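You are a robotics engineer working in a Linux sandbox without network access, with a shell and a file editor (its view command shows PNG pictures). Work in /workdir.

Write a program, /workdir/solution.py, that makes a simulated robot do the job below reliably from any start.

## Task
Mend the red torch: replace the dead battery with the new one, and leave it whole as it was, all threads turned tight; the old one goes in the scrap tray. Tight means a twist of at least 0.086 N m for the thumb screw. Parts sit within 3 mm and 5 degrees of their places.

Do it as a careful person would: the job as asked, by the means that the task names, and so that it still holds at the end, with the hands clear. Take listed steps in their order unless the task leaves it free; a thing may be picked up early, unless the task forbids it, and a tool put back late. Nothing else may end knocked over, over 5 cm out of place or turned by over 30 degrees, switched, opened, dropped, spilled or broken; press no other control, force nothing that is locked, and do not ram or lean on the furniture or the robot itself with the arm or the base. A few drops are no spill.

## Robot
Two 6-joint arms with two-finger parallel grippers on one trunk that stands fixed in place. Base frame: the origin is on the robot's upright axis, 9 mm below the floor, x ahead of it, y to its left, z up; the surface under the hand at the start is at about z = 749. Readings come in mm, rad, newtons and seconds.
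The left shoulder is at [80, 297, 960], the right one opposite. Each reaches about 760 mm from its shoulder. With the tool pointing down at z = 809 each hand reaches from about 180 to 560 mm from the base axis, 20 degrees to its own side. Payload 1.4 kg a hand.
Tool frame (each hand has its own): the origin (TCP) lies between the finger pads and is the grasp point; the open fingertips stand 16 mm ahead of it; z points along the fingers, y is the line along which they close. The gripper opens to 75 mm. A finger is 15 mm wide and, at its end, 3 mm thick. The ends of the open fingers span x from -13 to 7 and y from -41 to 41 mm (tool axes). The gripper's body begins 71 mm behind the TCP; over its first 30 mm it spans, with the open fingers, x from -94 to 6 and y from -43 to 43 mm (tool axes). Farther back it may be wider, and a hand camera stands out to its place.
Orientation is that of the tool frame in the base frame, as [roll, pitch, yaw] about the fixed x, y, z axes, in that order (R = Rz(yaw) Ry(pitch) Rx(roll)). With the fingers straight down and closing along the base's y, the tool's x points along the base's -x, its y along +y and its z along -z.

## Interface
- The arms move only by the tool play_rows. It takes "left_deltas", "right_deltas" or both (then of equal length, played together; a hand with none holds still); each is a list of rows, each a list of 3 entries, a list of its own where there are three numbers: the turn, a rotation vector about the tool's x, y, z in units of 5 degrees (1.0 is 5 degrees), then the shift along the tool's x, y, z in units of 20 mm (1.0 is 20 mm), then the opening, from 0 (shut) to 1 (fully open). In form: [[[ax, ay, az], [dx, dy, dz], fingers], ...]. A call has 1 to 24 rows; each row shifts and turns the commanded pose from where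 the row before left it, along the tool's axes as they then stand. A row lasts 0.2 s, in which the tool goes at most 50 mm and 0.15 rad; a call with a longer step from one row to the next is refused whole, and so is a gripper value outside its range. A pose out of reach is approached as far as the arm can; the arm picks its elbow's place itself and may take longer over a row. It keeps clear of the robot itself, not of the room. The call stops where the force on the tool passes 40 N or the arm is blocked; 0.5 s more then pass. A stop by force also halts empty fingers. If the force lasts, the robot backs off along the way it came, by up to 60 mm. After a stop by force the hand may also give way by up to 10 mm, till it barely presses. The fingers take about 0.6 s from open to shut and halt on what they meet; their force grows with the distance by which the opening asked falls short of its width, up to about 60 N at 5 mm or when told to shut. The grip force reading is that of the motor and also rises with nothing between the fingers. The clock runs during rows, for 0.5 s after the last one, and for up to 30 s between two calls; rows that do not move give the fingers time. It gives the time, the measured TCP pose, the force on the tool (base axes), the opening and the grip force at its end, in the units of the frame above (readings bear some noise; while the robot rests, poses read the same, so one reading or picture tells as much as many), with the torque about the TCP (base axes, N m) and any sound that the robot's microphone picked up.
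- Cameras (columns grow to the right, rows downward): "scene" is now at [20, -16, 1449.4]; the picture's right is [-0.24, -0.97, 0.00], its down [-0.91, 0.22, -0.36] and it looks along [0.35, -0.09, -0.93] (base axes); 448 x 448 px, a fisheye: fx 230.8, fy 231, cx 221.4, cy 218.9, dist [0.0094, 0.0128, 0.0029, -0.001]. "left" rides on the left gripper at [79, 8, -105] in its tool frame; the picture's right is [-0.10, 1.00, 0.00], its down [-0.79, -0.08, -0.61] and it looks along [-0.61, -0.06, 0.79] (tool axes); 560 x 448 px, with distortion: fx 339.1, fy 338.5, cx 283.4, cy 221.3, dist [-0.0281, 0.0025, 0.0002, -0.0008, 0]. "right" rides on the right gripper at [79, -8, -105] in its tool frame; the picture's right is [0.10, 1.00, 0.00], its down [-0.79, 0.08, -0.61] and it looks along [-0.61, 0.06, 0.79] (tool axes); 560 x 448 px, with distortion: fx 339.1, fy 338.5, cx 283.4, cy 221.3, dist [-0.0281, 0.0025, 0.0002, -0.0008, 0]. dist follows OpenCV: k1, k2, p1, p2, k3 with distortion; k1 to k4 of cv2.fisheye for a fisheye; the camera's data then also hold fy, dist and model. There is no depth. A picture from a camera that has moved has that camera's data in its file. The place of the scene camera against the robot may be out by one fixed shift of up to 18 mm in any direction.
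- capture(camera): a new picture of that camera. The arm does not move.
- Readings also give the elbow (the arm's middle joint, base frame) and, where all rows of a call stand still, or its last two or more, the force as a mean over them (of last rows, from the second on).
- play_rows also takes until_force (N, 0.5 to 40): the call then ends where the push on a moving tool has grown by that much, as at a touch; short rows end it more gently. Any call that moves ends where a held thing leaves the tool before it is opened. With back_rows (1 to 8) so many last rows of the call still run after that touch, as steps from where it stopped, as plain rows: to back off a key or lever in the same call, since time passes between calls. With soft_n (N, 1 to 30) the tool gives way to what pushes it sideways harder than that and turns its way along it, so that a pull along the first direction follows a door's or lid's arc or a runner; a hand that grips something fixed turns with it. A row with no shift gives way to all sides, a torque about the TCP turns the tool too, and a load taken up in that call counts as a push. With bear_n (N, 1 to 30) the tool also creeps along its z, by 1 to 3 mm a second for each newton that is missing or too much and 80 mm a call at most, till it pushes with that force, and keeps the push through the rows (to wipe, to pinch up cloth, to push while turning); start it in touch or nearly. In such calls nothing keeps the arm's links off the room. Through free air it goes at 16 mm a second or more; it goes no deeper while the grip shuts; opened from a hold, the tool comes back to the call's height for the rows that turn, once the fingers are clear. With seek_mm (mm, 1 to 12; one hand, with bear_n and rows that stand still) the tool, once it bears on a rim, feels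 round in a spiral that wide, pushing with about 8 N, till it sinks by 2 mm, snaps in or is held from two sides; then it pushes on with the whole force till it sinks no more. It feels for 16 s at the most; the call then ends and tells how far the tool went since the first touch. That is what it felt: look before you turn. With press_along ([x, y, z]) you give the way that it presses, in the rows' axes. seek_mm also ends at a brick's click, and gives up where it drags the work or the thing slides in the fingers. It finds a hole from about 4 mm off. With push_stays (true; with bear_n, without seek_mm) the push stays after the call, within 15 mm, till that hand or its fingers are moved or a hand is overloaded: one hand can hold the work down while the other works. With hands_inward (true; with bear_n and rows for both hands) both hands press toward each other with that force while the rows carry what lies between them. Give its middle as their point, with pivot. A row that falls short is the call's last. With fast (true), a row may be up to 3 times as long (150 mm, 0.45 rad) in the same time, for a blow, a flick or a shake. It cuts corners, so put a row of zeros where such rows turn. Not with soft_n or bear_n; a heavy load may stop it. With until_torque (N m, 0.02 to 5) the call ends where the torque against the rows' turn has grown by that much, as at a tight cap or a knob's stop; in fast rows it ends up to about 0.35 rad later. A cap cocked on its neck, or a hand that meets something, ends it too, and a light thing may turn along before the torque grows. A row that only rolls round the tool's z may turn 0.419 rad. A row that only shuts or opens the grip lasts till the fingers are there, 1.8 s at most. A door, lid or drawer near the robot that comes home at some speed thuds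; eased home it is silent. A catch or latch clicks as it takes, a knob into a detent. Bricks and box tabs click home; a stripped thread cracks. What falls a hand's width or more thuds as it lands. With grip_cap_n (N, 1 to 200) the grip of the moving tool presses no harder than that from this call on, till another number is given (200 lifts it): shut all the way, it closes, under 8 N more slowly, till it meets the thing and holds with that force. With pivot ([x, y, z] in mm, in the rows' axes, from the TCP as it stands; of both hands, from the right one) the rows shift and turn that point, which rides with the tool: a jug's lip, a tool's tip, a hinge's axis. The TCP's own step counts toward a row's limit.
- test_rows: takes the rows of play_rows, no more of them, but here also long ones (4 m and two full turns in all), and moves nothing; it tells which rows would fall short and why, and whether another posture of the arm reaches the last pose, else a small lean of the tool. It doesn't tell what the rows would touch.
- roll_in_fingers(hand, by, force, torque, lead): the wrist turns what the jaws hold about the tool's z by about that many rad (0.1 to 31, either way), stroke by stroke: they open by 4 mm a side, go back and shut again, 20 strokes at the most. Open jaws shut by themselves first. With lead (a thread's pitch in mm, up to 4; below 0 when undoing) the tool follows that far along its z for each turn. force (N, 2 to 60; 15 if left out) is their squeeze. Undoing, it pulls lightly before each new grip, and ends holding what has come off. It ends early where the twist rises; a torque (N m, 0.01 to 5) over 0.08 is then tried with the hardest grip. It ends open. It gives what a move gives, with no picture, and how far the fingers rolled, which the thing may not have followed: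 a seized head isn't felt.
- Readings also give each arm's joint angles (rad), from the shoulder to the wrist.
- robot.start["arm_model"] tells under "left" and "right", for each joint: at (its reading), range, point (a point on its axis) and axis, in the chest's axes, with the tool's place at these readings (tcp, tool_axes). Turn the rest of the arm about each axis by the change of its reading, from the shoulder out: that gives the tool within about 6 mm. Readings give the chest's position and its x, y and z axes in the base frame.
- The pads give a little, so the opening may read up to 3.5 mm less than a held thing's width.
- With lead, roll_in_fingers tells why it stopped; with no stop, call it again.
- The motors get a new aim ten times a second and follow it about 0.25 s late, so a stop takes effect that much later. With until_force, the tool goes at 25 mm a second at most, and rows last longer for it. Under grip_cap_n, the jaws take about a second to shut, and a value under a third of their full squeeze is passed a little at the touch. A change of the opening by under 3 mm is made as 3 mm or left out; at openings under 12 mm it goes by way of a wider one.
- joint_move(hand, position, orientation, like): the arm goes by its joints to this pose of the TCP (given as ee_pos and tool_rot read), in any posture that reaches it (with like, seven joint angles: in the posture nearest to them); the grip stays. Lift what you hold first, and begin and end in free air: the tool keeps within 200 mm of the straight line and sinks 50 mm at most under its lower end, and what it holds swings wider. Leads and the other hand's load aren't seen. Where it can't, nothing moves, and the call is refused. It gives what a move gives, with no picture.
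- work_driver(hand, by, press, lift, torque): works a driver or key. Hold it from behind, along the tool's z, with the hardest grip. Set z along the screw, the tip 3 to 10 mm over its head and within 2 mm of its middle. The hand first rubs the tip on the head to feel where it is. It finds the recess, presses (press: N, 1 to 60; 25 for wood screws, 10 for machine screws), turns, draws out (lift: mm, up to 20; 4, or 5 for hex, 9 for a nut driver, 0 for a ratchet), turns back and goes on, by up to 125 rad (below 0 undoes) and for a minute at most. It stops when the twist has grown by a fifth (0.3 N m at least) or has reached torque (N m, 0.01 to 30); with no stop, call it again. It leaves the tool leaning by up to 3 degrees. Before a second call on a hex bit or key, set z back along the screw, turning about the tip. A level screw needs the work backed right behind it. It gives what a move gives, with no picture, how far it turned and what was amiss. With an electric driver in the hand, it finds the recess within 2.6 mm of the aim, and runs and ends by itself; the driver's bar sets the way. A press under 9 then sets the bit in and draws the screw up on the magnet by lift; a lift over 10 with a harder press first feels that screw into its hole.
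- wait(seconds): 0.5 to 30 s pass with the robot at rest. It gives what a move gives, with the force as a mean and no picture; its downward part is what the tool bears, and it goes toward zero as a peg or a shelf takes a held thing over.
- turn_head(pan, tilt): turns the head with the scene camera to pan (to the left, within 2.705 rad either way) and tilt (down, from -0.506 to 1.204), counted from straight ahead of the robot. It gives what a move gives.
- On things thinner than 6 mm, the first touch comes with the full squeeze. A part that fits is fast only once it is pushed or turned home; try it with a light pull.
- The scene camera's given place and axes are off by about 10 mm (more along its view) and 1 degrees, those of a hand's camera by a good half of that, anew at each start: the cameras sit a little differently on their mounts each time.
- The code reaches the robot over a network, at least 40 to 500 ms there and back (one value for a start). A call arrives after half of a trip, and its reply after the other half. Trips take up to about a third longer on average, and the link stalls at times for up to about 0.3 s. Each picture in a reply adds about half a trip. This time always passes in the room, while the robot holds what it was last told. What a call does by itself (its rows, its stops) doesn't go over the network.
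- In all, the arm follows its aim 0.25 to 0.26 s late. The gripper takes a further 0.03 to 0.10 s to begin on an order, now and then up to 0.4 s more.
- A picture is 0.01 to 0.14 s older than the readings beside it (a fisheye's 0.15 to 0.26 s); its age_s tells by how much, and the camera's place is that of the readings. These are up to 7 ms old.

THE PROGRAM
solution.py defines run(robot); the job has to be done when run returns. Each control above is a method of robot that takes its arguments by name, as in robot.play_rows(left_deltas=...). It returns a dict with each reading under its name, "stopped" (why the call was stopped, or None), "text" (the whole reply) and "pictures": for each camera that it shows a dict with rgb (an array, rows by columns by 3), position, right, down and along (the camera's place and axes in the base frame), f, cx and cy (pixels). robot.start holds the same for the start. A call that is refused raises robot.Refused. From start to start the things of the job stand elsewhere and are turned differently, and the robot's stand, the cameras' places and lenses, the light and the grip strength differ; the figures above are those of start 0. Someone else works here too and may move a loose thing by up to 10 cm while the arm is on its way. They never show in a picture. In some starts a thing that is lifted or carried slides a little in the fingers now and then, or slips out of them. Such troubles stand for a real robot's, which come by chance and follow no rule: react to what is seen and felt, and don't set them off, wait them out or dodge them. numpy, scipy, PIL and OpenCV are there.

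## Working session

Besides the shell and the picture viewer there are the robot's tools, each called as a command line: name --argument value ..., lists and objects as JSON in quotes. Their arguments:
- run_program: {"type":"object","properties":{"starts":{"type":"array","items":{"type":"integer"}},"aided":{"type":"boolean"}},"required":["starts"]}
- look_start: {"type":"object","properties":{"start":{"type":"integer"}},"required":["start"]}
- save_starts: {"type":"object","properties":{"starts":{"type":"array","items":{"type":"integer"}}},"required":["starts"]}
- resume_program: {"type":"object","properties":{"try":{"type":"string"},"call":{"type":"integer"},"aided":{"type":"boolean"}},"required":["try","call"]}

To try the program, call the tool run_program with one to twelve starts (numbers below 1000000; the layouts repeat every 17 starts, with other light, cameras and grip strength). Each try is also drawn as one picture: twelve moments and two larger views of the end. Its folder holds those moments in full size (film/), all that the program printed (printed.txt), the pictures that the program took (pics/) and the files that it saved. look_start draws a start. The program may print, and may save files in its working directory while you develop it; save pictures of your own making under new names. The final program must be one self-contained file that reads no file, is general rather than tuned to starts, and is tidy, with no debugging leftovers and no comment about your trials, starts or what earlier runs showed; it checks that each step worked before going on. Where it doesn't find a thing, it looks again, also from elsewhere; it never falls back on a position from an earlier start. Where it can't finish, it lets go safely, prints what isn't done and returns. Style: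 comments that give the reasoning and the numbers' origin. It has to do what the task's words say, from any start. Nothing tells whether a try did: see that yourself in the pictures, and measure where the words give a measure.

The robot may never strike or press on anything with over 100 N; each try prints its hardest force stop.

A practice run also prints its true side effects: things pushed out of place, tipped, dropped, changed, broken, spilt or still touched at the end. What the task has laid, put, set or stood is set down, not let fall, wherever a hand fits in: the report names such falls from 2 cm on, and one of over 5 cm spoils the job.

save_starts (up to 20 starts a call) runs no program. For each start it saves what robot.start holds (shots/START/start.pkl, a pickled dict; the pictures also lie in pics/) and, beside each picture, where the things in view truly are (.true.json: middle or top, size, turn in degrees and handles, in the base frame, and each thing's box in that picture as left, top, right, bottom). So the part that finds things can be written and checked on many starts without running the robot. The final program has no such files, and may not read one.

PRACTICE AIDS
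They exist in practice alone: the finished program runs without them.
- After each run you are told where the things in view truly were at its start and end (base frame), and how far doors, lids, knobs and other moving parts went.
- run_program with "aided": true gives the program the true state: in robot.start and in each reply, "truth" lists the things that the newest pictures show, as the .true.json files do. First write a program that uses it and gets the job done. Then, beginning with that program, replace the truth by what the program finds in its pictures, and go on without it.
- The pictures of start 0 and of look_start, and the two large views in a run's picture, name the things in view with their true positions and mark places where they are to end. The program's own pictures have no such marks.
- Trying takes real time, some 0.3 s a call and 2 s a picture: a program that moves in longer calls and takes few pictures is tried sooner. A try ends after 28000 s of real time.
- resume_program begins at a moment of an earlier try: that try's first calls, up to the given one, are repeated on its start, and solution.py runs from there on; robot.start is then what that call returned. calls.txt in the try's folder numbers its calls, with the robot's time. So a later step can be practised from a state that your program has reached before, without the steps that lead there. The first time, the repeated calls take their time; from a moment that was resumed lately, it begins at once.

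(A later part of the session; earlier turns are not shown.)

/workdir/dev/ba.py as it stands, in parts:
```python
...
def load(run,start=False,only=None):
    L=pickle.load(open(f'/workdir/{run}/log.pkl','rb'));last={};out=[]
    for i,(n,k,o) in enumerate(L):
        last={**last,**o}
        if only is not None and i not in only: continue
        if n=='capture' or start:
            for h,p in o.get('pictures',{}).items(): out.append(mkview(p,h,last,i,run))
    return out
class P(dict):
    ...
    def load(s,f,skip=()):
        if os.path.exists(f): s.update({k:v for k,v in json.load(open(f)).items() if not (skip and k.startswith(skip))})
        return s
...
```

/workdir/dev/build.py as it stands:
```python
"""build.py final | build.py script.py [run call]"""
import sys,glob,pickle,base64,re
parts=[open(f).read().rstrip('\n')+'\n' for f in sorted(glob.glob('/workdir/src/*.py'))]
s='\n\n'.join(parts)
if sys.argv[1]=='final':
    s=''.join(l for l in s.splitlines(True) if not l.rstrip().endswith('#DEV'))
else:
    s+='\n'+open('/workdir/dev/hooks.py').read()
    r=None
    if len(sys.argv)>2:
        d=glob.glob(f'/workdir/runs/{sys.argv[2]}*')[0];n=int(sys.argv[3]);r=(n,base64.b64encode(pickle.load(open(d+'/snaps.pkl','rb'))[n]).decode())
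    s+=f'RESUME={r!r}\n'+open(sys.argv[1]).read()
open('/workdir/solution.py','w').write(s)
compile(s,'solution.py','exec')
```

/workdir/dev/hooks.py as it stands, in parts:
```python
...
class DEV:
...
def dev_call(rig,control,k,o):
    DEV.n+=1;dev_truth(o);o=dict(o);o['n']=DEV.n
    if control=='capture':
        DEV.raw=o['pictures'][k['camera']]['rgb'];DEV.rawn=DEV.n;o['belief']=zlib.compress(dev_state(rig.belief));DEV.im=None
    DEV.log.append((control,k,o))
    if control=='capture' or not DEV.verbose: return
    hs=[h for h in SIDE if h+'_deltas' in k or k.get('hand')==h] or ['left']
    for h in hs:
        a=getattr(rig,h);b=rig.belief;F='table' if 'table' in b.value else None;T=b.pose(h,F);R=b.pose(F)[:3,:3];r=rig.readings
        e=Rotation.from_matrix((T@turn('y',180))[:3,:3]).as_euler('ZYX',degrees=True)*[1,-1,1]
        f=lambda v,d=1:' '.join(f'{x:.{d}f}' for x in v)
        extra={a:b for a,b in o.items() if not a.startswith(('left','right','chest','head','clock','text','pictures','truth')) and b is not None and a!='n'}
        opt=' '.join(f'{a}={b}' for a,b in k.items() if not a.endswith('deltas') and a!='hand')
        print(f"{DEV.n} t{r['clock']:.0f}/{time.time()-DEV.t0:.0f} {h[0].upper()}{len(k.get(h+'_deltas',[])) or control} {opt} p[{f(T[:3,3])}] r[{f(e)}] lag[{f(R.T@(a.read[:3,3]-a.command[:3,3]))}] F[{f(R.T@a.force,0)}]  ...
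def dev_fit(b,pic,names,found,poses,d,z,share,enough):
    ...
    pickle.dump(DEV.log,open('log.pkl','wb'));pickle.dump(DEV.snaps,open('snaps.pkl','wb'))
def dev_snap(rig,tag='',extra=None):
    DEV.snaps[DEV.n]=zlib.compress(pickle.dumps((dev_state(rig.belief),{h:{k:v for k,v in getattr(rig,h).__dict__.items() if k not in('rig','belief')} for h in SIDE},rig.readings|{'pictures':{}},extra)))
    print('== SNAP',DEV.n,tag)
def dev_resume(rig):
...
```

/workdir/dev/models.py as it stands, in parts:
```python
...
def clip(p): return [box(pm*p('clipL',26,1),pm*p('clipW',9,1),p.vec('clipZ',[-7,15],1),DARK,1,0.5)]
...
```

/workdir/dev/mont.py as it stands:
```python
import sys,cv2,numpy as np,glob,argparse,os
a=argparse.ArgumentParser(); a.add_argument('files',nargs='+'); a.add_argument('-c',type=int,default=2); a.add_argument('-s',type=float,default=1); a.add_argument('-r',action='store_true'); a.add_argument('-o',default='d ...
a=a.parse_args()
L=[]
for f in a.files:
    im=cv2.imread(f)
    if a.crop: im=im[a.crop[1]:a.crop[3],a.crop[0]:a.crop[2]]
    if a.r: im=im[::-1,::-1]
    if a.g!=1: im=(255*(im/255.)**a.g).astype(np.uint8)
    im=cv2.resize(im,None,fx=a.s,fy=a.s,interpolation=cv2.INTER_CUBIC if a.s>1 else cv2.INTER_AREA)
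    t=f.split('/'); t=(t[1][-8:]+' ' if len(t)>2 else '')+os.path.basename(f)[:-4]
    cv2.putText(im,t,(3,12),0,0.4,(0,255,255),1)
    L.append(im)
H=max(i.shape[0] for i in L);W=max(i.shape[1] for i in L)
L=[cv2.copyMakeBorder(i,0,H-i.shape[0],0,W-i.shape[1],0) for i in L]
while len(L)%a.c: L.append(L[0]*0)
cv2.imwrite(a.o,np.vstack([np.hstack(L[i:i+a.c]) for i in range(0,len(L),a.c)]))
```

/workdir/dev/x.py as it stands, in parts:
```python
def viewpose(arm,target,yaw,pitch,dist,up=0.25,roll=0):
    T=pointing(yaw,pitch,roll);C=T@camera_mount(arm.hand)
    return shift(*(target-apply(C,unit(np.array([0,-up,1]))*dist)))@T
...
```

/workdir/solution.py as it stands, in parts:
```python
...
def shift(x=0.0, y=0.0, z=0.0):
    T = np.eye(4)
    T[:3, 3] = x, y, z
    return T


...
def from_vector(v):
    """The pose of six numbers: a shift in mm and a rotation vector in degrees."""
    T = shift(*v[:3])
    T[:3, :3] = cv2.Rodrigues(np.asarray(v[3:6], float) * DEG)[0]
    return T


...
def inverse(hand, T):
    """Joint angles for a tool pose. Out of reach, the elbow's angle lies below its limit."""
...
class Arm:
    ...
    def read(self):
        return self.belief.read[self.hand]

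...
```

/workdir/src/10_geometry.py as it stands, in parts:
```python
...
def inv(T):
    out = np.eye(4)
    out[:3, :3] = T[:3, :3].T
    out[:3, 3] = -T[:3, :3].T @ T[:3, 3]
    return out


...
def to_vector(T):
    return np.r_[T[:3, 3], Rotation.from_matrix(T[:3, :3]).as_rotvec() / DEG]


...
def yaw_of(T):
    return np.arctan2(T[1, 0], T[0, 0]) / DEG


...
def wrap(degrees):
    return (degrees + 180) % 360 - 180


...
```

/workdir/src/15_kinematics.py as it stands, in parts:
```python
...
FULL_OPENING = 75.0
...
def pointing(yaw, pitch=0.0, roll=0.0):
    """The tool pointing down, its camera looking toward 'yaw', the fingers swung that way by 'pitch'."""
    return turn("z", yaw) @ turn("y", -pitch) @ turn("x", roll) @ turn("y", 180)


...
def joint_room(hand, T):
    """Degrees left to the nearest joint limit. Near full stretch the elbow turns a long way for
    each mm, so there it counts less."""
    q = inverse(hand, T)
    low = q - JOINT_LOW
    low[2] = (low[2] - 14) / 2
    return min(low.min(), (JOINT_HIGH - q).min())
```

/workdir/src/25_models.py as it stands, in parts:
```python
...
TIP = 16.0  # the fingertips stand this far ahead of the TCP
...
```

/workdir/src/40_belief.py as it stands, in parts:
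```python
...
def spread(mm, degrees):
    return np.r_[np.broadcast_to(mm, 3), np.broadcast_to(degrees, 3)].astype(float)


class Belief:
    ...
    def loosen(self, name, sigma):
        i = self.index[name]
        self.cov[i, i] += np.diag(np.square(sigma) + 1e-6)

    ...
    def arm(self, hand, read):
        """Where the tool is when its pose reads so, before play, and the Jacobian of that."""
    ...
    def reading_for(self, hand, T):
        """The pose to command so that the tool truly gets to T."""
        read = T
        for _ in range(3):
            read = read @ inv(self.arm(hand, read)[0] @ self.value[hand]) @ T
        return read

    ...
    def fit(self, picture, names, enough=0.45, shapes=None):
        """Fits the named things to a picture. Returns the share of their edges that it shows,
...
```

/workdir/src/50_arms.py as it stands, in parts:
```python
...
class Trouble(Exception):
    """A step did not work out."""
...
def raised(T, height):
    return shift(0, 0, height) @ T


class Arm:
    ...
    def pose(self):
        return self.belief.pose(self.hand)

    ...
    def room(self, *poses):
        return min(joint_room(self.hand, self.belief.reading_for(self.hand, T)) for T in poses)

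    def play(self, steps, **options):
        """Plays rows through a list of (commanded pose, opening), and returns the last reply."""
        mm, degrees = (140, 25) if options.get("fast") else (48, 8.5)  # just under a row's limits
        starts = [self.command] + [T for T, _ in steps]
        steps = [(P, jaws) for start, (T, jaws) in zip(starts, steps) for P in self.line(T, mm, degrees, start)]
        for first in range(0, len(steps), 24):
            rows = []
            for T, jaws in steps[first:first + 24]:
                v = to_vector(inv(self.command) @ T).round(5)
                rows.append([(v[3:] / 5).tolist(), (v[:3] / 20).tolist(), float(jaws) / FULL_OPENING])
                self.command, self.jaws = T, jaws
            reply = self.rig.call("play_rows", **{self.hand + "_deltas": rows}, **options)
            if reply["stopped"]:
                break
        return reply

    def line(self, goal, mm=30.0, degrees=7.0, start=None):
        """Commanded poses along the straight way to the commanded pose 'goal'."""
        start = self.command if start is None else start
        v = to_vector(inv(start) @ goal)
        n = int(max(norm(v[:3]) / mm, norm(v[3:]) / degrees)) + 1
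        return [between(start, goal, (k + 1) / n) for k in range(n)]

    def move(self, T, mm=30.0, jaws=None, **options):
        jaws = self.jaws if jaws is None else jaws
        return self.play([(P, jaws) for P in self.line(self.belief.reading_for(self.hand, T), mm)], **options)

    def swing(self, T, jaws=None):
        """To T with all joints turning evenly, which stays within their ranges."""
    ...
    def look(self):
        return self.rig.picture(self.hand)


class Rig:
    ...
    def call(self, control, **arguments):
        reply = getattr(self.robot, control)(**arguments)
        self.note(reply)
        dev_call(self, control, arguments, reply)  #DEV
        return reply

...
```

View /workdir/dev/m.png

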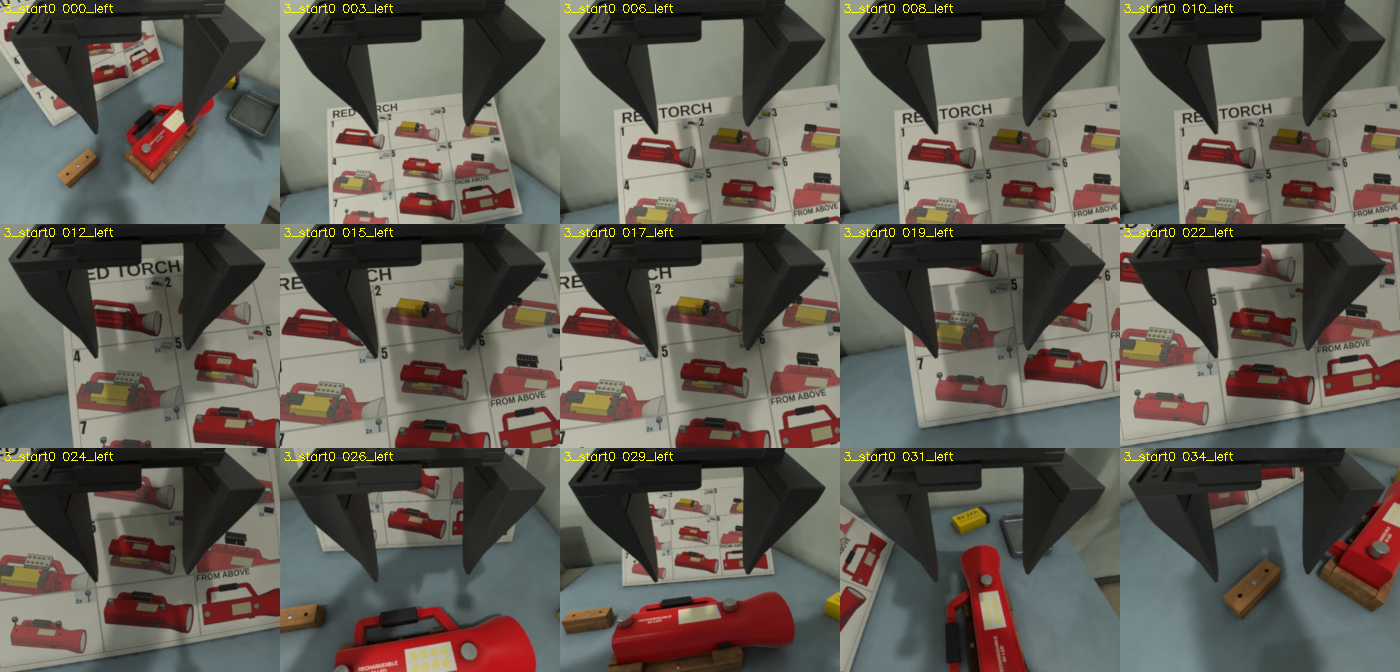

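```bash
cd /workdir && cat > dev/lag.py <<'E'
import sys,pickle,numpy as np
for f in ('10_geometry','15_kinematics'): exec(open(f'/workdir/src/{f}.py').read())
np.set_printoptions(precision=2,suppress=True,linewidth=170,sign=' ',floatmode='fixed')
def toolpose(o,h):
    T=shift(*o[h+'_ee_pos']);T[:3,:3]=Rotation.from_euler('xyz',o[h+'_tool_rot']).as_matrix();return T
L=pickle.load(open('runs/005_start0/log.pkl','rb'))[:15]+pickle.load(open('runs/006_start0/log.pkl','rb'))[1:]
h='left';C=toolpose(L[0][2],h);qp=inverse(h,C);qc0=qp
for n,k,o in L:
    if h+'_deltas' not in k: continue
    for r in k[h+'_deltas']:
        q0=inverse(h,C)
        C=C@from_vector(np.r_[np.array(r[1])*20,np.array(r[0])*5])
    qc=inverse(h,C);q=inverse(h,toolpose(o,h))
    print(o['n'],len(k[h+'_deltas']),'lastcmd',qc-q0,'lag',q-qc,'moved',np.clip(q-qp,-9.99,9.99));qp=q
print(o['text'])
E
python3 dev/lag.py; head -c 1500 runs/004_start0/calls.txt; grep -n "def run" -A60 runs/004_start0/solution.py | head -90
```

```text
2 5 lastcmd [ 2.06  2.75  1.16 -5.33  1.55  7.76] lag [ 0.37 -0.26 -0.13  0.25 -0.04  0.26] moved [ 9.99  9.99  5.67 -9.99  7.71  9.99]
4 18 lastcmd [-0.75  0.34 -0.37  0.50 -1.60 -7.83] lag [ 0.27 -0.48  0.47 -0.21  0.30  0.47] moved [-9.99  5.83 -6.11  8.52 -9.99 -9.99]
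6 13 lastcmd [ 1.58 -2.50  3.52 -3.55  2.58  6.99] lag [-0.04  0.55 -0.15 -0.19 -0.12  0.10] moved [ 9.99 -9.99  9.99 -9.99  9.99  9.99]
8 6 lastcmd [-1.67  5.12 -7.54  6.88 -2.71 -5.01] lag [-0.01 -0.17  0.55 -0.56  0.09 -0.14] moved [-9.99  9.99 -9.99  9.99 -9.99 -9.99]
10 4 lastcmd [-1.00  0.28  3.30 -2.44  0.60  4.09] lag [ 0.07 -0.06  0.17 -0.59 -0.27 -0.37] moved [-3.35 -0.08  9.99 -9.99  2.44  9.99]
12 3 lastcmd [-0.06  0.65  0.74 -1.42 -0.05 -0.04] lag [ 0.20 -0.12 -0.11  0.12 -0.16 -0.02] moved [-0.05  1.80  2.06 -3.57 -0.03  0.24]
13 1 lastcmd [-0.16  0.14  0.09 -0.11  0.16  0.06] lag [ 0.16 -0.24  0.06 -0.12 -0.29 -0.16] moved [-0.20  0.03  0.26 -0.35  0.04 -0.09]
15 24 lastcmd [ 0.08 -0.42  0.58 -0.16  0.00 -2.96] lag [-0.09  0.37 -0.17  0.15 -0.10  0.27] moved [ 5.54 -6.57  9.92 -2.70 -0.03 -9.99]
17 1 lastcmd [ 0.18 -0.63  0.37 -0.32  0.03 -0.49] lag [-0.10  0.45 -0.17  0.12 -0.15  0.20] moved [ 0.17 -0.55  0.37 -0.34 -0.02 -0.56]
18 2 lastcmd [ 0.00  0.00  0.00  0.00  0.00  0.00] lag [-0.17  0.18  0.14 -0.21 -0.21  0.08] moved [-0.07 -0.27  0.31 -0.33 -0.06 -0.12]
19 24 lastcmd [-0.20 -1.10  1.50 -0.39 -0.01  7.63] lag [ 0.02  0.32 -0.22 -0.08 -0.23 -0.42] moved [-9.99  0.20 -0.22  0.48 -0.02  9.99]
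20 2 lastcmd [ 0.00  0.00  0.00  0.00  0.00  0.00] lag [ 0.02  0.28 -0.12 -0.15 -0.23 -0.30] moved [ 0.00 -0.03  0.10 -0.07  0.00  0.12]
21 24 lastcmd [ 0.24 -1.09  1.50 -0.41 -0.00 -7.59] lag [-0.33  0.33 -0.12  0.25 -0.15  0.00] moved [ 9.99  0.46 -0.32  0.22 -0.02 -9.99]
23 1 lastcmd [ 0.25 -0.46  0.19 -0.31  0.17  0.04] lag [-0.41  0.25 -0.01 -0.04 -0.39 -0.24] moved [ 0.17 -0.54  0.30 -0.60 -0.08 -0.21]
24 2 lastcmd [ 0.00  0.00  0.00  0.00  0.00  0.00] lag [-0.24  0.05 -0.01  0.15 -0.15 -0.08] moved [ 0.17 -0.20 -0.00  0.19  0.24  0.16]
25 24 lastcmd [-0.20 -1.10  1.49 -0.39 -0.01  7.63] lag [ 0.29 -0.12  0.04  0.04  0.26  0.12] moved [-9.99 -0.08  0.08  0.43  0.32  9.99]
26 2 lastcmd [ 0.00  0.00  0.00  0.00  0.00  0.00] lag [ 0.06 -0.04  0.05 -0.04  0.03 -0.11] moved [-0.23  0.09  0.01 -0.07 -0.23 -0.23]
27 24 lastcmd [ 0.24 -1.09  1.50 -0.41 -0.00 -7.59] lag [-0.05  0.12 -0.10  0.20  0.15  0.30] moved [ 9.99  0.49 -0.45  0.10  0.03 -9.99]
29 1 lastcmd [-0.00 -0.36  0.24 -0.28 -0.11 -0.03] lag [ 0.11  0.42 -0.28  0.17 -0.10  0.20] moved [ 0.15 -0.06  0.07 -0.30 -0.35 -0.13]
30 1 lastcmd [-0.13 -0.27  0.16  0.06  0.23  0.09] lag [-0.04  0.45 -0.37  0.13 -0.30 -0.21] moved [-0.27 -0.24  0.07  0.02  0.03 -0.33]
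31 1 lastcmd [ 0.16 -0.00  0.05  0.07  0.20  0.41] lag [ 0.06  0.40 -0.31  0.06 -0.16  0.08] moved [ 0.25 -0.05  0.11 -0.01  0.35  0.70]
32 2 lastcmd [ 0.00  0.00  0.00  0.00  0.00  0.00] lag [ 0.01  0.21 -0.04 -0.30 -0.16  0.15] moved [-0.05 -0.20  0.27 -0.36  0.00  0.07]
33 24 lastcmd [-0.20 -1.10  1.49 -0.39 -0.01  7.63] lag [ 0.08  0.03  0.09 -0.26 -0.11 -0.06] moved [-9.99 -0.06  0.06  0.40 -0.19  9.99]
34 2 lastcmd [ 0.00  0.00  0.00  0.00  0.00  0.00] lag [ 0.07 -0.05  0.17 -0.26 -0.11 -0.02] moved [-0.02 -0.08  0.08 -0.00  0.00  0.04]
35 24 lastcmd [ 0.24 -1.09  1.50 -0.41 -0.00 -7.59] lag [-0.02  0.24 -0.14  0.17 -0.11  0.19] moved [ 9.99  0.72 -0.67  0.28 -0.08 -9.99]
37 1 lastcmd [ 0.04 -0.41  0.17 -0.23  0.03 -0.33] lag [-0.07  0.57 -0.33  0.50 -0.14  0.51] moved [-0.01 -0.08 -0.02  0.10 -0.00 -0.01]
38 1 lastcmd [ 0.05 -0.30  0.16 -0.30  0.05 -0.31] lag [ 0.02  0.30 -0.24  0.27 -0.08  0.52] moved [ 0.14 -0.57  0.25 -0.53  0.11 -0.29]
39 1 lastcmd [-0.08  0.30 -0.12  0.26 -0.06 -0.02] lag [ 0.04  0.05 -0.13 -0.02 -0.03  0.25] moved [-0.07  0.05 -0.01 -0.03 -0.01 -0.30]
40 1 lastcmd [-0.01  0.27 -0.12  0.31 -0.04  0.28] lag [-0.05 -0.23  0.09  0.10 -0.02 -0.09] moved [-0.09 -0.01  0.10  0.43 -0.04 -0.05]
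41 1 lastcmd [ 0.08  0.29 -0.25 -0.09  0.02  0.34] lag [-0.05 -0.30  0.21  0.18 -0.06  0.16] moved [ 0.08  0.23 -0.13 -0.00 -0.02  0.59]
42 2 lastcmd [ 0.00  0.00  0.00  0.00  0.00  0.00] lag [-0.10 -0.26  0.01  0.10 -0.12  0.11] moved [-0.06  0.03 -0.19 -0.08 -0.07 -0.05]
43 24 lastcmd [-0.20 -1.10  1.50 -0.39 -0.01  7.63] lag [ 0.40 -0.11  0.13 -0.13  0.04  0.16] moved [-9.99 -0.42  0.50  0.06  0.33  9.99]
44 2 lastcmd [ 0.00  0.00  0.00  0.00  0.00  0.00] lag [ 0.36 -0.00  0.12  0.06  0.06  0.41] moved [-0.04  0.10 -0.01  0.19  0.03  0.24]
clock: 92.1
left_ee_pos: [367.1, 231.3, 840.2]
left_tool_rot: [-3.133, -0.021, -1.719]
left_wrist_force: [-1.6, 0.0, -2.7]
left_mean force: [0.85, -0.07, -0.14]
left_moment: [-0.01, -0.03, -0.02]
left_opening: 31.6
left_grip_force: 0.1
left_joint angles: [0.068, 0.3, 0.0, 2.065, 0.77, 1.55, 1.492]
left_elbow: [158.1, 292.9, 1211.9]
right_ee_pos: [282.4, -245.1, 953.0]
right_tool_rot: [3.142, 0.356, -2.967]
right_wrist_force: [1.5, 1.3, 0.8]
right_mean force: [1.15, 0.69, 0.76]
right_moment: [0.01, -0.01, -0.01]
right_opening: 75.0
right_grip_force: 0.0
right_joint angles: [0.246, -0.326, 0.0, 2.203, 0.911, 1.595, 0.066]
right_elbow: [-3.1, -316.0, 1209.9]
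left joints allow a turn about the tool's z of: [3.665, -0.524]
chest position: [-0.0, 0.1, 960.1]
chest axes: [[1.0, 0.0, 0.0], [0.0, 1.0, 0.0], [0.0, 0.0, 1.0]]
head pan, tilt: [-0.237, 1.201]
1 2.1 s play_rows
2 4.2 s play_rows
3 5.2 s play_rows
4 6.1 s play_rows
5 7.1 s play_rows
6 8.0 s play_rows
7 8.9 s play_rows
8 9.9 s play_rows
9 10.9 s play_rows
10 11.8 s play_rows
11 12.8 s play_rows
12 13.7 s play_rows
13 14.7 s play_rows
14 15.6 s play_rows
15 16.5 s play_rows
16 17.5 s play_rows
17 18.4 s play_rows
18 19.4 s play_rows
19 20.4 s play_rows
20 21.3 s play_rows
21 22.2 s play_rows
22 23.2 s play_rows
23 24.1 s play_rows
24 25.1 s play_rows
25 26.0 s play_rows
26 27.0 s play_rows
27 27.9 s play_rows
28 28.9 s play_rows
29 29.8 s play_rows
30 30.8 s play_rows
31 31.7 s play_rows
32 32.6 s play_rows
33 33.6 s play_rows
34 34.5 s play_rows
35 35.5 s play_rows
36 36.5 s play_rows
37 37.4 s play_rows
38 38.3 s play_rows
39 39.3 s play_rows
40 40.2 s play_rows
41 41.3 s play_rows
42 42.2 s play_rows
43 43.1 s play_rows
44 44.1 s play_rows
45 45.0 s play_rows
46 46.0 s play_rows
47 46.9 s play_rows
48 50.5 s play_rows
49 50.8 s capture
50 52.6 s play_rows
51 52.9 s capture
52 54.8 s play_rows
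53 55.0 s capture
54 57.3 s play_rows
55 57.5 s capture
56 59.5 s play_rows
57 59.7 s capture
58 61.4 s play_rows
59 61.6 s capture
60 63.1 s play_rows
61 63.3 s capture
62 64.8 s play_rows
63 65.0 s capture
64 66.6 s play_rows
65 66.8 s capture
66 68.5 s play_rows
67 68.7 s capture
68 70.0 s play_rows
69 70.2 s capture
70 71.6 s play_rows
71 71.9 s capture
72 74.0 s play_rows
73 74.2 s capture
74 76.5 s play_rows
75 76.7 s capture
76 79.2 s play_rows
77 79.4 s capture
78 81.769:def run(robot):
70-    b=Bot(robot)
71-    try: main(b)
72-    finally: b.save()
73-def plan(c):
74-    rng=np.random.default_rng(1); out={}
75-    for h,n,yaws in (('left',22,(-125,85)),('right',10,(-40,130))):
76-        L=[]
77-        for y in np.linspace(*yaws,n):
78-            for k in range(2000):
79-                p,R=lookpose(h,c+rng.normal(0,10,3),y,rng.uniform(-25,40),rng.uniform(190,290),0.22,rng.uniform(-30,30))
80-                if ok(h,p,R,0.06) and p[2]>c[2]+75 and (p+R@[100,0,-105])[2]>c[2]+90: L.append((p,R)); break
81-        out[h]=L
82-    return out
83-def main(b):
84-    c=np.array(b.truth['case cover']['centre'])-[0,0,10]
85-    P=plan(c)
86-    b.move('right',[280,-250,1000],tool(0,10))
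87-    b.move('left',[380,200,900],tool(-40,20))
88-    for i in range(3): b.step('left',[0,0,0]); b.show('left','zero')
89-    for ax in range(3):
90-        for d in (1,1,1,1,-1,-1,-1,-1,-1,-1,3,3,-3,-3):
91-            p0,R0=b.pose('left'); v=np.eye(3)[ax]*d; b.step('left',v); p1,R1=b.pose('left'); print(v,p1-p0,np.degrees(Rot.from_matrix(R1@R0.T).as_rotvec()),b.last['left_wrist_force'])
92-    for h in ('left','right'):
93-        for p,R in P[h]:
94-            b.move(h,p,R,quiet=True); b.call('capture',camera=h)
95-        b.move(h,[280,300 if h=='left' else -250,950],tool(0,10))
96-        for g in (0.7,0.4,0.15,0):
97-            b.step(h,[0,0,0],g,n=3); b.call('capture',camera=h); b.show(h)
```

```bash
cd /workdir && python3 - <<'E'
s=open('src/50_arms.py').read()
old=s[s.index("        for first in range(0, len(steps), 24):"):s.index("    def line(self")]
new='''        for first in range(0, len(steps), 24):
            rows, last = [], self.command
            for T, jaws in steps[first:first + 24]:
                v = to_vector(inv(last) @ T).round(5)
                rows.append([(v[3:] / 5).tolist(), (v[:3] / 20).tolist(), float(jaws) / FULL_OPENING])
                last = T
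            self.asked = last  #DEV
            reply = self.rig.call("play_rows", **{self.hand + "_deltas": rows}, **options)
            self.command, self.jaws = last, jaws
            if reply["stopped"] or "bear_n" in options or "soft_n" in options:
                self.command = self.read  # such calls leave the command where the tool has got to
            if reply["stopped"]:
                break
        return reply

'''
open('src/50_arms.py','w').write(s.replace(old,new))
s=open('dev/hooks.py').read()
s=s.replace("a.read[:3,3]-a.command[:3,3]","a.read[:3,3]-getattr(a,'asked',a.command)[:3,3]")
s=s.replace("def dev_snap(rig,tag='',extra=None):\n","def dev_snap(rig,tag='',extra=None):\n    if DEV.n in DEV.snaps: return\n")
open('dev/hooks.py','w').write(s)
E
cat >> dev/x0.py <<'E'
def snap(rig,t=''): dev_snap(rig,t,DEV.torch)
def tr(rig,*names):
    for t in rig.readings.get('truth',[]):
        if 'centre' in t and any(n in t['name'] for n in names):
            T=inv(DEV.torch)@shift(*t['centre']);print('    true',t['name'],T[:3,3].round(1),t.get('size'),'yaw',round(wrap(t.get('yaw',0)-yaw_of(DEV.torch))),'tilt',t.get('tilt'),np.array(t.get('foot_top_z',[0,0]))-DEV.torch[2,3])
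def see(rig,b,L,s):
    b.loosen('body',spread([2,1,.1],[.5,.1,.5]));b.loosen(s,spread([.1,.1,1.5],[.2,.2,0]))
    v=DEV.verbose;DEV.verbose=False;pic=L.look();sh=b.fit(pic,['cover','body','cradle','clip',s]);DEV.verbose=v
    print('   seen',round(sh,2),to_vector(b.value['body']),to_vector(b.value[s]));tr(rig,'screw')
def yawrange(arm,G,m=6):
    A=np.arange(-200,280,4.);ok=np.array([arm.room(G(a))>m for a in A]);best=(0,0);i=0
    for k,g in itertools.groupby(ok):
        n=len(list(g))
        if k and n>best[1]-best[0]: best=(i,i+n)
        i+=n
    return A[best[0]],A[best[1]-1]
E
cat dev/x0.py > dev/x.py; cat >> dev/x.py <<'E'
def main(rig,b,L,R):
  for s,N in (('screw0',8),('screw1',11)):
    G=lambda a,z=0,p=0: b.pose('body')@shift(*b.value[s][:3,3])@shift(0,0,z+41)@pointing(a,p)@shift(1,0,-(TIP-4))
    a0,a1=yawrange(L,G);print(a0,a1)
    if s=='screw1':
        L.move(raised(L.pose,30));L.move(G(a1,25));see(rig,b,L,s)
    L.move(G(a1,1),jaws=30)
    n=10
    L.play([(b.reading_for('left',G(a,1)),30) for a in np.linspace(a1,a0,n+1)[1:]],fast=True)
    for i in range(N):
        if i%2==0: see(rig,b,L,s)
        go=[(b.reading_for('left',G(a,.3+(a-a0)/360*.7)),0) for a in np.linspace(a0,a1,n+1)]
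        L.play([(go[0][0],30)]+go+[(go[-1][0],30)]+[(b.reading_for('left',G(a,1)),30) for a in np.linspace(a1,a0,n+1)[1:]],fast=True)
    see(rig,b,L,s);snap(rig,s)
  L.move(raised(L.pose,40));L.swing(b.pose('table')@viewpose(L,np.array([-30,30,50]),80,10,200),75)
  see(rig,b,L,s)
E
python3 dev/build.py dev/x.py 006 34
```

```text
(no output)
```

resume_program --try "runs/006_start0" --call 34 --aided true

```text
start 0: the program ran to its end; ended at 219 s after 42 calls; force stops 0; side effects: none; picture: runs/008_start0/film.png
truly, at the start (base frame, mm): new battery middle [600.0, -52.0, 764.0], turned -117.0 degrees; case cover middle [442.0, 164.0, 809.0], turned -51.0 degrees; grip clip middle [456.0, 222.0, 793.0], turned -51.0 degrees; thumb screw middle [366.0, 234.0, 808.0], turned -51.0 degrees; scrap tray top [459.0, -76.0, 753.0], turned -51.0 degrees; torch body middle [442.0, 164.0, 786.0], turned -51.0 degrees; scrap tray middle [459.0, -76.0, 762.0], turned -51.0 degrees; leaflet middle [694.0, 335.0, 882.0], turned -57.0 degrees; brown mailer right lid wing middle [196.0, 575.0, 751.0], turned to 0.0 degrees (shut 90.0, open 0.0)
truly, at the end (base frame, mm): new battery middle [600.0, -52.0, 764.0], turned -117.0 degrees; case cover middle [460.0, 143.0, 809.0], turned -51.0 degrees; grip clip middle [474.0, 200.0, 793.0], turned -51.0 degrees; thumb screw middle [384.0, 213.0, 811.0], turned 150.0 degrees; thumb screw middle [473.0, 102.0, 808.0], turned -51.0 degrees; scrap tray top [459.0, -76.0, 753.0], turned -51.0 degrees; torch body middle [459.0, 143.0, 786.0], turned -51.0 degrees; scrap tray middle [459.0, -76.0, 762.0], turned -51.0 degrees; leaflet middle [694.0, 335.0, 882.0], turned -57.0 degrees
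truly, parts that move: brown mailer right lid wing turns from 90 (shut) to 0 (open) degrees: 0 at the start, 0 to 0 on the way, 0 at the end; brown mailer right inner wall turns from 90 (shut) to 0 (open) degrees: -0 at the start, -0 to -0 on the way, -0 at the end
0] yaw -159 tilt 0 [40. 85.]
    true thumb screw [65.5  0.1 59. ] [18.0, 18.0, 45.0] yaw 0 tilt 0 [36. 81.]
63 t168/177 L23 fast=True p[45.6 13.2 91.9] r[-91.0 -1.9 0.0] lag[1.1 11.6 3.4] F[6 4 1] M[-0.03 -0.02 0.11] o30.0 g0.1 
64 t175/185 L23 fast=True p[43.8 13.6 90.1] r[-90.8 -1.4 -0.2] lag[-0.6 12.0 1.6] F[7 5 0] M[-0.07 -0.03 0.12] o29.8 g0.0 
   seen 0.28 [ 4.1   0.19 40.13 -0.69  0.2  -0.16] [40.07 -0.02 -5.54 -0.03  0.01  0.  ]
    true thumb screw [-76.    0.1  62. ] [18.0, 18.0, 45.0] yaw -159 tilt 0 [40. 85.]
    true thumb screw [65.5  0.1 59. ] [18.0, 18.0, 45.0] yaw 0 tilt 0 [36. 81.]
66 t182/194 L23 fast=True p[41.4 9.4 90.4] r[-91.1 -0.7 -0.6] lag[-3.1 7.8 1.9] F[5 3 -0] M[0.08 -0.03 0.06] o30.0 g0.0 
67 t189/202 L23 fast=True p[42.4 10.6 90.3] r[-91.0 -1.2 -0.7] lag[-2.0 9.0 1.8] F[4 4 -0] M[-0.03 -0.03 0.10] o30.0 g0.0 
   seen 0.26 [ 4.1   0.19 40.13 -0.69  0.2  -0.16] [40.07 -0.02 -5.54 -0.03  0.01  0.  ]
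    true thumb screw [-74.6   0.3  62. ] [18.0, 18.0, 45.0] yaw -159 tilt 0 [40. 85.]
    true thumb screw [66.9  0.2 59. ] [18.0, 18.0, 45.0] yaw 0 tilt 0 [36. 81.]
69 t197/211 L23 fast=True p[43.2 10.6 90.8] r[-91.3 -0.9 -0.6] lag[-1.3 9.0 2.3] F[5 3 -0] M[-0.06 0.01 0.08] o30.0 g0.1 
70 t203/220 L23 fast=True p[43.3 10.1 90.9] r[-91.2 -0.8 -0.2] lag[-1.1 8.5 2.4] F[6 4 1] M[-0.00 0.00 0.10] o30.0 g0.0 
   seen 0.26 [ 4.1   0.19 40.13 -0.69  0.2  -0.16] [40.07 -0.02 -5.54 -0.03  0.01  0.  ]
    true thumb screw [-74.6   0.3  62. ] [18.0, 18.0, 45.0] yaw -159 tilt 0 [40. 85.]
    true thumb screw [67.7 -0.4 59. ] [18.0, 18.0, 45.0] yaw 0 tilt 0 [36. 81.]
72 t211/228 L23 fast=True p[43.7 10.4 90.7] r[-91.0 -1.1 -0.5] lag[-0.8 8.8 2.2] F[5 4 0] M[-0.03 -0.01 0.06] o29.8 g0.0 
   seen 0.29 [ 4.1   0.19 40.13 -0.69  0.2  -0.16] [40.07 -0.02 -5.54 -0.03  0.01  0.  ]
    true thumb screw [-74.6   0.3  62. ] [18.0, 18.0, 45.0] yaw -159 tilt 0 [40. 85.]
    true thumb screw [67.7 -0.4 59. ] [18.0, 18.0, 45.0] yaw 0 tilt 0 [36. 81.]
== SNAP 73 screw1
74 t213/231 L2  p[43.5 8.9 128.2] r[-91.0 -0.8 -1.2] lag[-0.2 -1.5 -2.6] F[0 -1 -1] M[0.01 -0.06 0.01] o30.0 g0.1 
75 t218/234 L23  p[-33.1 14.6 126.7] r[79.9 9.5 0.6] lag[0.2 -1.2 -1.5] F[0 -0 -1] M[-0.00 0.01 -0.07] o75.0 g0.1 
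   seen 0.76 [28.02 -0.17 39.85 -0.53  0.05 -0.52] [40.18 -0.07  2.7   0.06  0.21  0.  ]
    true thumb screw [-74.6   0.3  62. ] [18.0, 18.0, 45.0] yaw -159 tilt 0 [40. 85.]
    true thumb screw [67.7 -0.4 59. ] [18.0, 18.0, 45.0] yaw 0 tilt 0 [36. 81.]
== SNAP 76 end
```

```bash
cd /workdir; head -45 runs/008_start0/printed.txt; python3 dev/mont.py -s 0.4 -c 3 $(ls runs/008_start0/fit_*.jpg | head -9)
```

```text
-80.0 156.0
35 t74/61 L4  p[-101.3 -1.2 89.0] r[155.9 0.0 0.4] lag[-0.5 -0.6 -0.9] F[-3 -2 -1] M[-0.00 0.03 -0.04] o31.8 g0.0 
36 t76/62 L10 fast=True p[-99.6 -0.1 89.5] r[-80.1 0.5 -0.5] lag[2.3 -0.8 -0.4] F[4 3 -1] M[0.03 -0.01 0.08] o31.8 g0.0 
   seen 0.76 [ 0.16 -0.08 40.09 -0.32  0.16  0.18] [-101.9     0.06   -4.83   -0.07    0.02    0.  ]
    true thumb screw [-101.5   -1.1   60. ] [18.0, 18.0, 45.0] yaw -180 tilt 0 [37. 82.]
    true thumb screw [40.5  1.  59. ] [18.0, 18.0, 45.0] yaw 1 tilt 0 [36. 81.]
38 t84/71 L23 fast=True p[-101.6 0.7 89.2] r[-79.6 0.4 -0.4] lag[0.1 -0.2 -0.4] F[4 2 -2] M[-0.03 -0.02 0.09] o29.6 g0.2 
39 t90/79 L23 fast=True p[-101.0 0.3 88.7] r[-79.8 0.5 -0.5] lag[0.7 -0.7 -0.9] F[-3 -1 -1] M[-0.00 -0.00 0.05] o29.6 g0.1 
   seen 0.76 [ 0.61  0.17 40.09 -0.35  0.2   0.35] [-101.91    0.06   -4.35   -0.06   -0.      0.  ]
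    true thumb screw [-101.5   -1.1   61. ] [18.0, 18.0, 45.0] yaw -100 tilt 0 [38. 83.]
    true thumb screw [40.5  1.  59. ] [18.0, 18.0, 45.0] yaw 1 tilt 0 [36. 81.]
41 t96/87 L23 fast=True p[-100.1 0.9 89.3] r[-79.7 0.6 -0.6] lag[1.1 -0.1 -0.9] F[-1 -1 1] M[-0.03 -0.00 0.12] o29.8 g0.0 
42 t103/94 L23 fast=True p[-100.5 0.1 89.3] r[-79.6 0.5 -0.3] lag[0.8 -0.8 -0.8] F[4 1 -0] M[-0.00 -0.02 0.07] o29.8 g0.1 
   seen 0.77 [ 0.62  0.38 40.09 -0.35  0.2   0.53] [-101.93    0.08   -3.98   -0.05   -0.01    0.  ]
    true thumb screw [-101.5   -1.1   62. ] [18.0, 18.0, 45.0] yaw -12 tilt 0 [39. 84.]
    true thumb screw [40.5  1.  59. ] [18.0, 18.0, 45.0] yaw 1 tilt 0 [36. 81.]
44 t109/102 L23 fast=True p[-100.9 0.3 87.9] r[-79.4 0.4 -0.3] lag[0.4 -0.6 -2.6] F[4 2 -1] M[0.01 0.06 0.06] o29.8 g0.1 
45 t116/109 L23 fast=True p[-99.9 -0.3 89.2] r[-79.4 0.5 -0.4] lag[1.4 -1.2 -1.3] F[1 0 2] M[-0.09 0.02 0.06] o29.8 g0.1 
   seen 0.78 [ 0.58  0.07 40.09 -0.41  0.25  0.4 ] [-101.96    0.09   -3.07   -0.02   -0.06    0.  ]
    true thumb screw [-101.5   -1.1   62. ] [18.0, 18.0, 45.0] yaw 76 tilt 0 [40. 85.]
    true thumb screw [40.5  1.  59. ] [18.0, 18.0, 45.0] yaw 1 tilt 0 [36. 81.]
47 t122/117 L23 fast=True p[-100.3 0.4 89.9] r[-79.8 0.5 -0.4] lag[1.0 -0.5 -1.6] F[5 2 -0] M[-0.04 0.00 0.05] o29.8 g0.0 
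48 t129/124 L23 fast=True p[-100.1 -2.0 90.6] r[-79.7 0.5 -0.5] lag[1.2 -2.9 -0.9] F[-2 -1 0] M[-0.06 -0.04 0.08] o29.8 g0.0 
   seen 0.77 [ 1.12 -0.05 40.07 -0.26  0.25  0.35] [-101.99    0.08   -3.02    0.02   -0.12    0.  ]
    true thumb screw [-101.5   -1.1   62. ] [18.0, 18.0, 45.0] yaw 166 tilt 0 [40. 85.]
    true thumb screw [40.5  1.  59. ] [18.0, 18.0, 45.0] yaw 1 tilt 0 [36. 81.]
== SNAP 49 screw0
-92.0 140.0
50 t130/126 L1  p[-100.1 -1.4 120.4] r[-79.5 0.6 -0.5] lag[0.3 0.3 -0.4] F[-4 -3 -1] M[0.06 -0.02 0.03] o29.8 g0.1 
51 t131/127 L20  p[-88.6 -2.8 121.5] r[-89.5 0.6 -0.3] lag[-132.2 -4.6 7.5] F[1 -0 0] M[0.01 -0.02 0.06] o29.8 g0.0 
   seen 0.83 [ 1.32  0.04 40.04 -0.39  0.2   0.43] [40.07 -0.03 -5.33 -0.01  0.    0.  ]
    true thumb screw [-101.5   -1.1   62. ] [18.0, 18.0, 45.0] yaw 166 tilt 0 [40. 85.]
    true thumb screw [40.5  1.  59. ] [18.0, 18.0, 45.0] yaw 1 tilt 0 [36. 81.]
53 t133/128 L1  p[-87.0 -2.8 99.7] r[-89.6 0.3 -0.0] lag[-130.3 -4.9 10.0] F[-1 0 2] M[-0.04 0.05 0.02] o29.8 g0.0 
54 t134/129 L10 fast=True p[-86.6 -3.4 99.6] r[-90.0 0.3 0.0] lag[-127.6 -4.9 11.8] F[-1 0 1] M[-0.04 -0.02 -0.01] o29.8 g0.2 
   seen 0.75 [ 1.47 -0.23 40.05 -0.53  0.16  0.29] [40.07 -0.01 -5.53 -0.03  0.01  0.  ]
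    true thumb screw [-100.8   -0.4   62. ] [18.0, 18.0, 45.0] yaw 166 tilt 0 [40. 85.]
    true thumb screw [40.5  1.  59. ] [18.0, 18.0, 45.0] yaw 1 tilt 0 [36. 81.]
56 t141/140 L23 fast=True p[-90.2 -8.6 95.1] r[-90.1 0.7 -1.2] lag[-131.4 -9.9 7.3] F[4 2 -1] M[-0.07 0.04 0.07] o30.0 g0.4 
57 t145/147 L23 fast=True p[-83.3 -4.7 96.3] r[14.6 1.0 -0.2] lag[-123.2 -6.6 8.1] F[1 -1 -0] M[0.01 -0.02 -0.01] o0.0 g46.4 {'stopped': 'stopped in row 7 (left hand): the held thing left the tool; the commanded pose is now the measured one', 'stopped in row 7 (left hand)': 'the held thing left the tool; the commanded pose is now the measured one'}
   seen 0.84 [ 4.1   0.19 40.13 -0.69  0.2  -0.16] [40.07 -0.02 -5.54 -0.03  0.01  0.  ]
    true thumb screw [-97.4   0.7  62. ] [18.0, 18.0, 45.0] yaw -160 tilt 0 [40. 85.]
    true thumb screw [44.1  0.7 59. ] [18.0, 18.0, 45.0] yaw 0 tilt 0 [36. 81.]
59 t152/157 L24 fast=True p[41.0 2.6 86.2] r[-22.4 -0.8 -1.1] lag[-2.2 1.3 -2.6] F[8 5 -1] M[0.05 0.06 0.10] o30.0 g0.0 
60 t154/159 L3 fast=True p[43.6 14.3 90.2] r[-91.0 -1.3 -0.5] lag[-1.0 12.3 1.4] F[8 4 1] M[0.07 0.07 0.10] o30.0 g0.2 
```

View /workdir/dev/m.png

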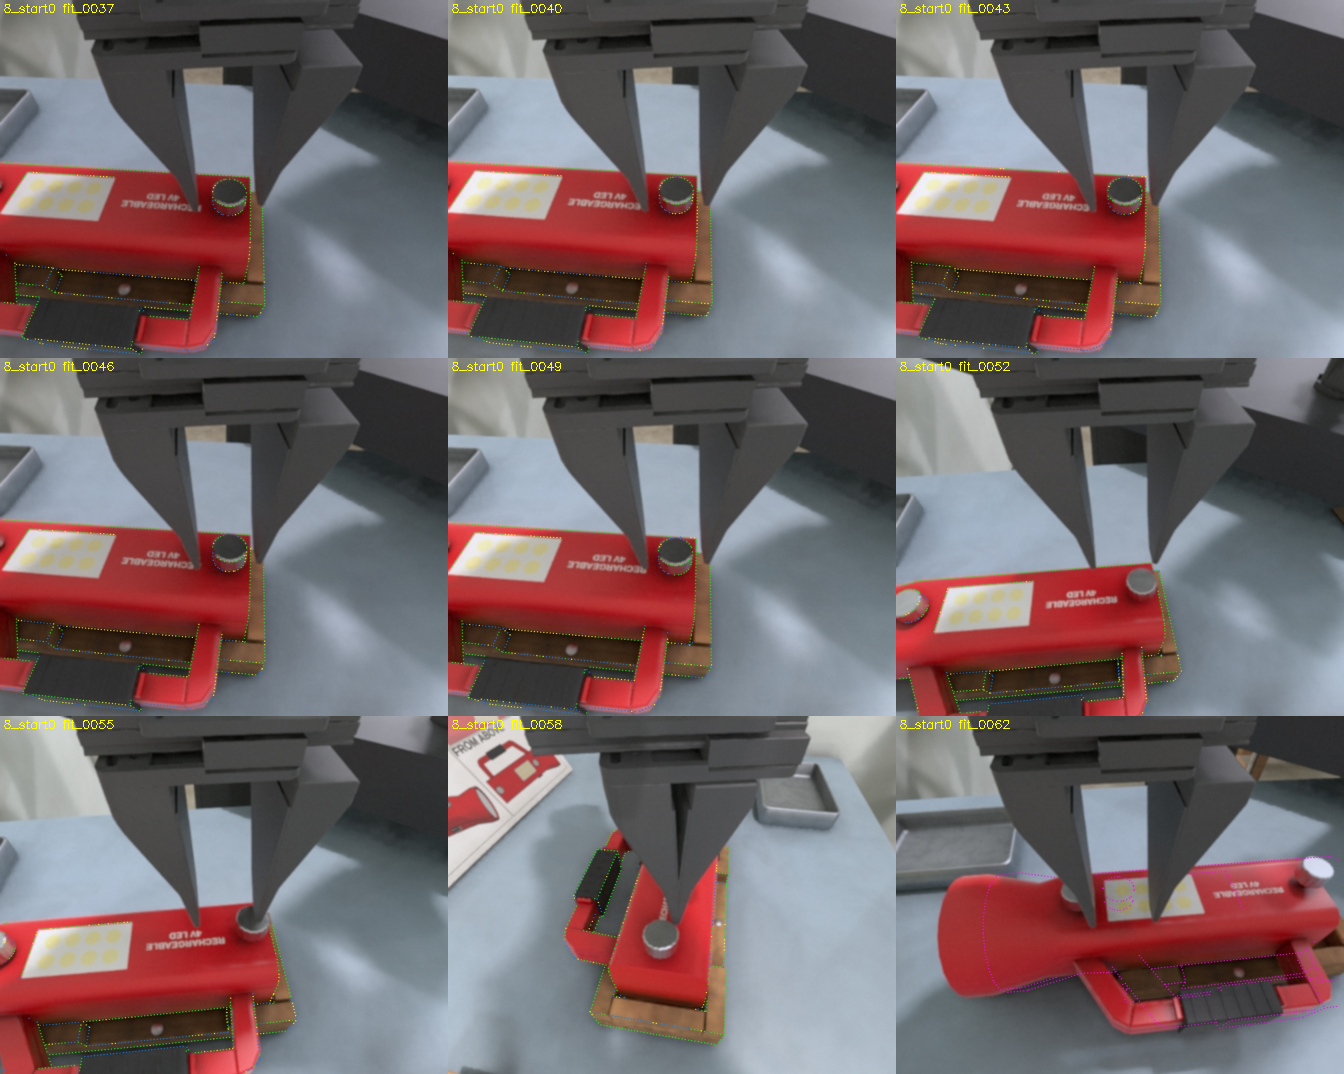

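```bash
cd /workdir && cat > dev/txt.py <<'E'
import sys,pickle,glob
L=pickle.load(open(glob.glob(f'/workdir/runs/{sys.argv[1]}*')[0]+'/log.pkl','rb'))
for n,k,o in L:
    if str(o.get('n')) in sys.argv[2:]:
        print('---',o['n'],n,{a:b for a,b in k.items() if not a.endswith('deltas')})
        print('\n'.join(l for l in o['text'].splitlines() if not l.startswith(('left_','right_','chest','head','truth'))))
        print([k for k in o if not k.startswith(('left_','right_'))])
E
python3 dev/txt.py 008 51 53 57
```

```text
--- 51 play_rows {}
clock: 131.3
left hand out of reach, approached as far as the arm can: row 2 (row 2: joint 6 at its end (1 is at the shoulder); short by 3.0 mm and 0.07 rad)
left joints allow a turn about the tool's z of: [0.0, -4.189]
['stopped', 'text', 'clock', 'left hand out of reach, approached as far as the arm can', "left joints allow a turn about the tool's z of", 'chest position', 'chest axes', 'head pan, tilt', 'truth', 'pictures', 'n']
--- 53 play_rows {}
clock: 132.9
left joints allow a turn about the tool's z of: [0.0, -4.189]
['stopped', 'text', 'clock', "left joints allow a turn about the tool's z of", 'chest position', 'chest axes', 'head pan, tilt', 'truth', 'pictures', 'n']
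--- 57 play_rows {'fast': True}
clock: 144.9
left joints allow a turn about the tool's z of: [1.745, -2.443]
stopped in row 7 (left hand): the held thing left the tool; the commanded pose is now the measured one
['stopped', 'text', 'clock', "left joints allow a turn about the tool's z of", 'chest position', 'chest axes', 'head pan, tilt', 'stopped in row 7 (left hand)', 'truth', 'pictures', 'n']
```

```bash
cd /workdir && python3 - <<'E'
s=open('src/50_arms.py').read()
s=s.replace('''            self.command, self.jaws = last, jaws
''','''            self.command, self.jaws = last, jaws
            if "out of reach" in reply["text"]:
                self.command = self.read
                raise Trouble(f"the {self.hand} arm fell short")
''')
s=s.replace('''        for first in range(0, len(steps), 24):
            rows, last''','''        if min(joint_room(self.hand, T) for T, _ in steps) < min(joint_room(self.hand, self.command) - 0.5, 0):
            raise Trouble(f"the way is beyond the {self.hand} arm's joints")
        for first in range(0, len(steps), 24):
            rows, last''')
open('src/50_arms.py','w').write(s)
E
cat dev/x0.py > dev/x.py; cat >> dev/x.py <<'E'
def main(rig,b,L,R):
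  for s,N in (('screw1',10),):
    G=lambda a,z=0,p=0: b.pose('body')@shift(*b.value[s][:3,3])@shift(0,0,z+41)@pointing(a,p)@shift(1,0,-(TIP-4))
    a0,a1=yawrange(L,G);print(a0,a1)
    L.move(raised(L.pose,30));L.swing(G(a0,25));see(rig,b,L,s)
    L.move(G(a0,1),jaws=30)
    n=10
    for i in range(N):
        if i%3==0: see(rig,b,L,s)
        go=[(b.reading_for('left',G(a,.3+(a-a0)/360*.7)),0) for a in np.linspace(a0,a1,n+1)]
        L.play([(go[0][0],30)]+go+[(go[-1][0],30)]+[(b.reading_for('left',G(a,1)),30) for a in np.linspace(a1,a0,n+1)[1:]],fast=True)
    see(rig,b,L,s);snap(rig,s)
  L.move(raised(L.pose,40));L.swing(b.pose('table')@viewpose(L,np.array([-30,30,50]),80,10,200),75)
  see(rig,b,L,s);snap(rig,'seen')
E
python3 dev/build.py dev/x.py 008 49
```

```text
(no output)
```

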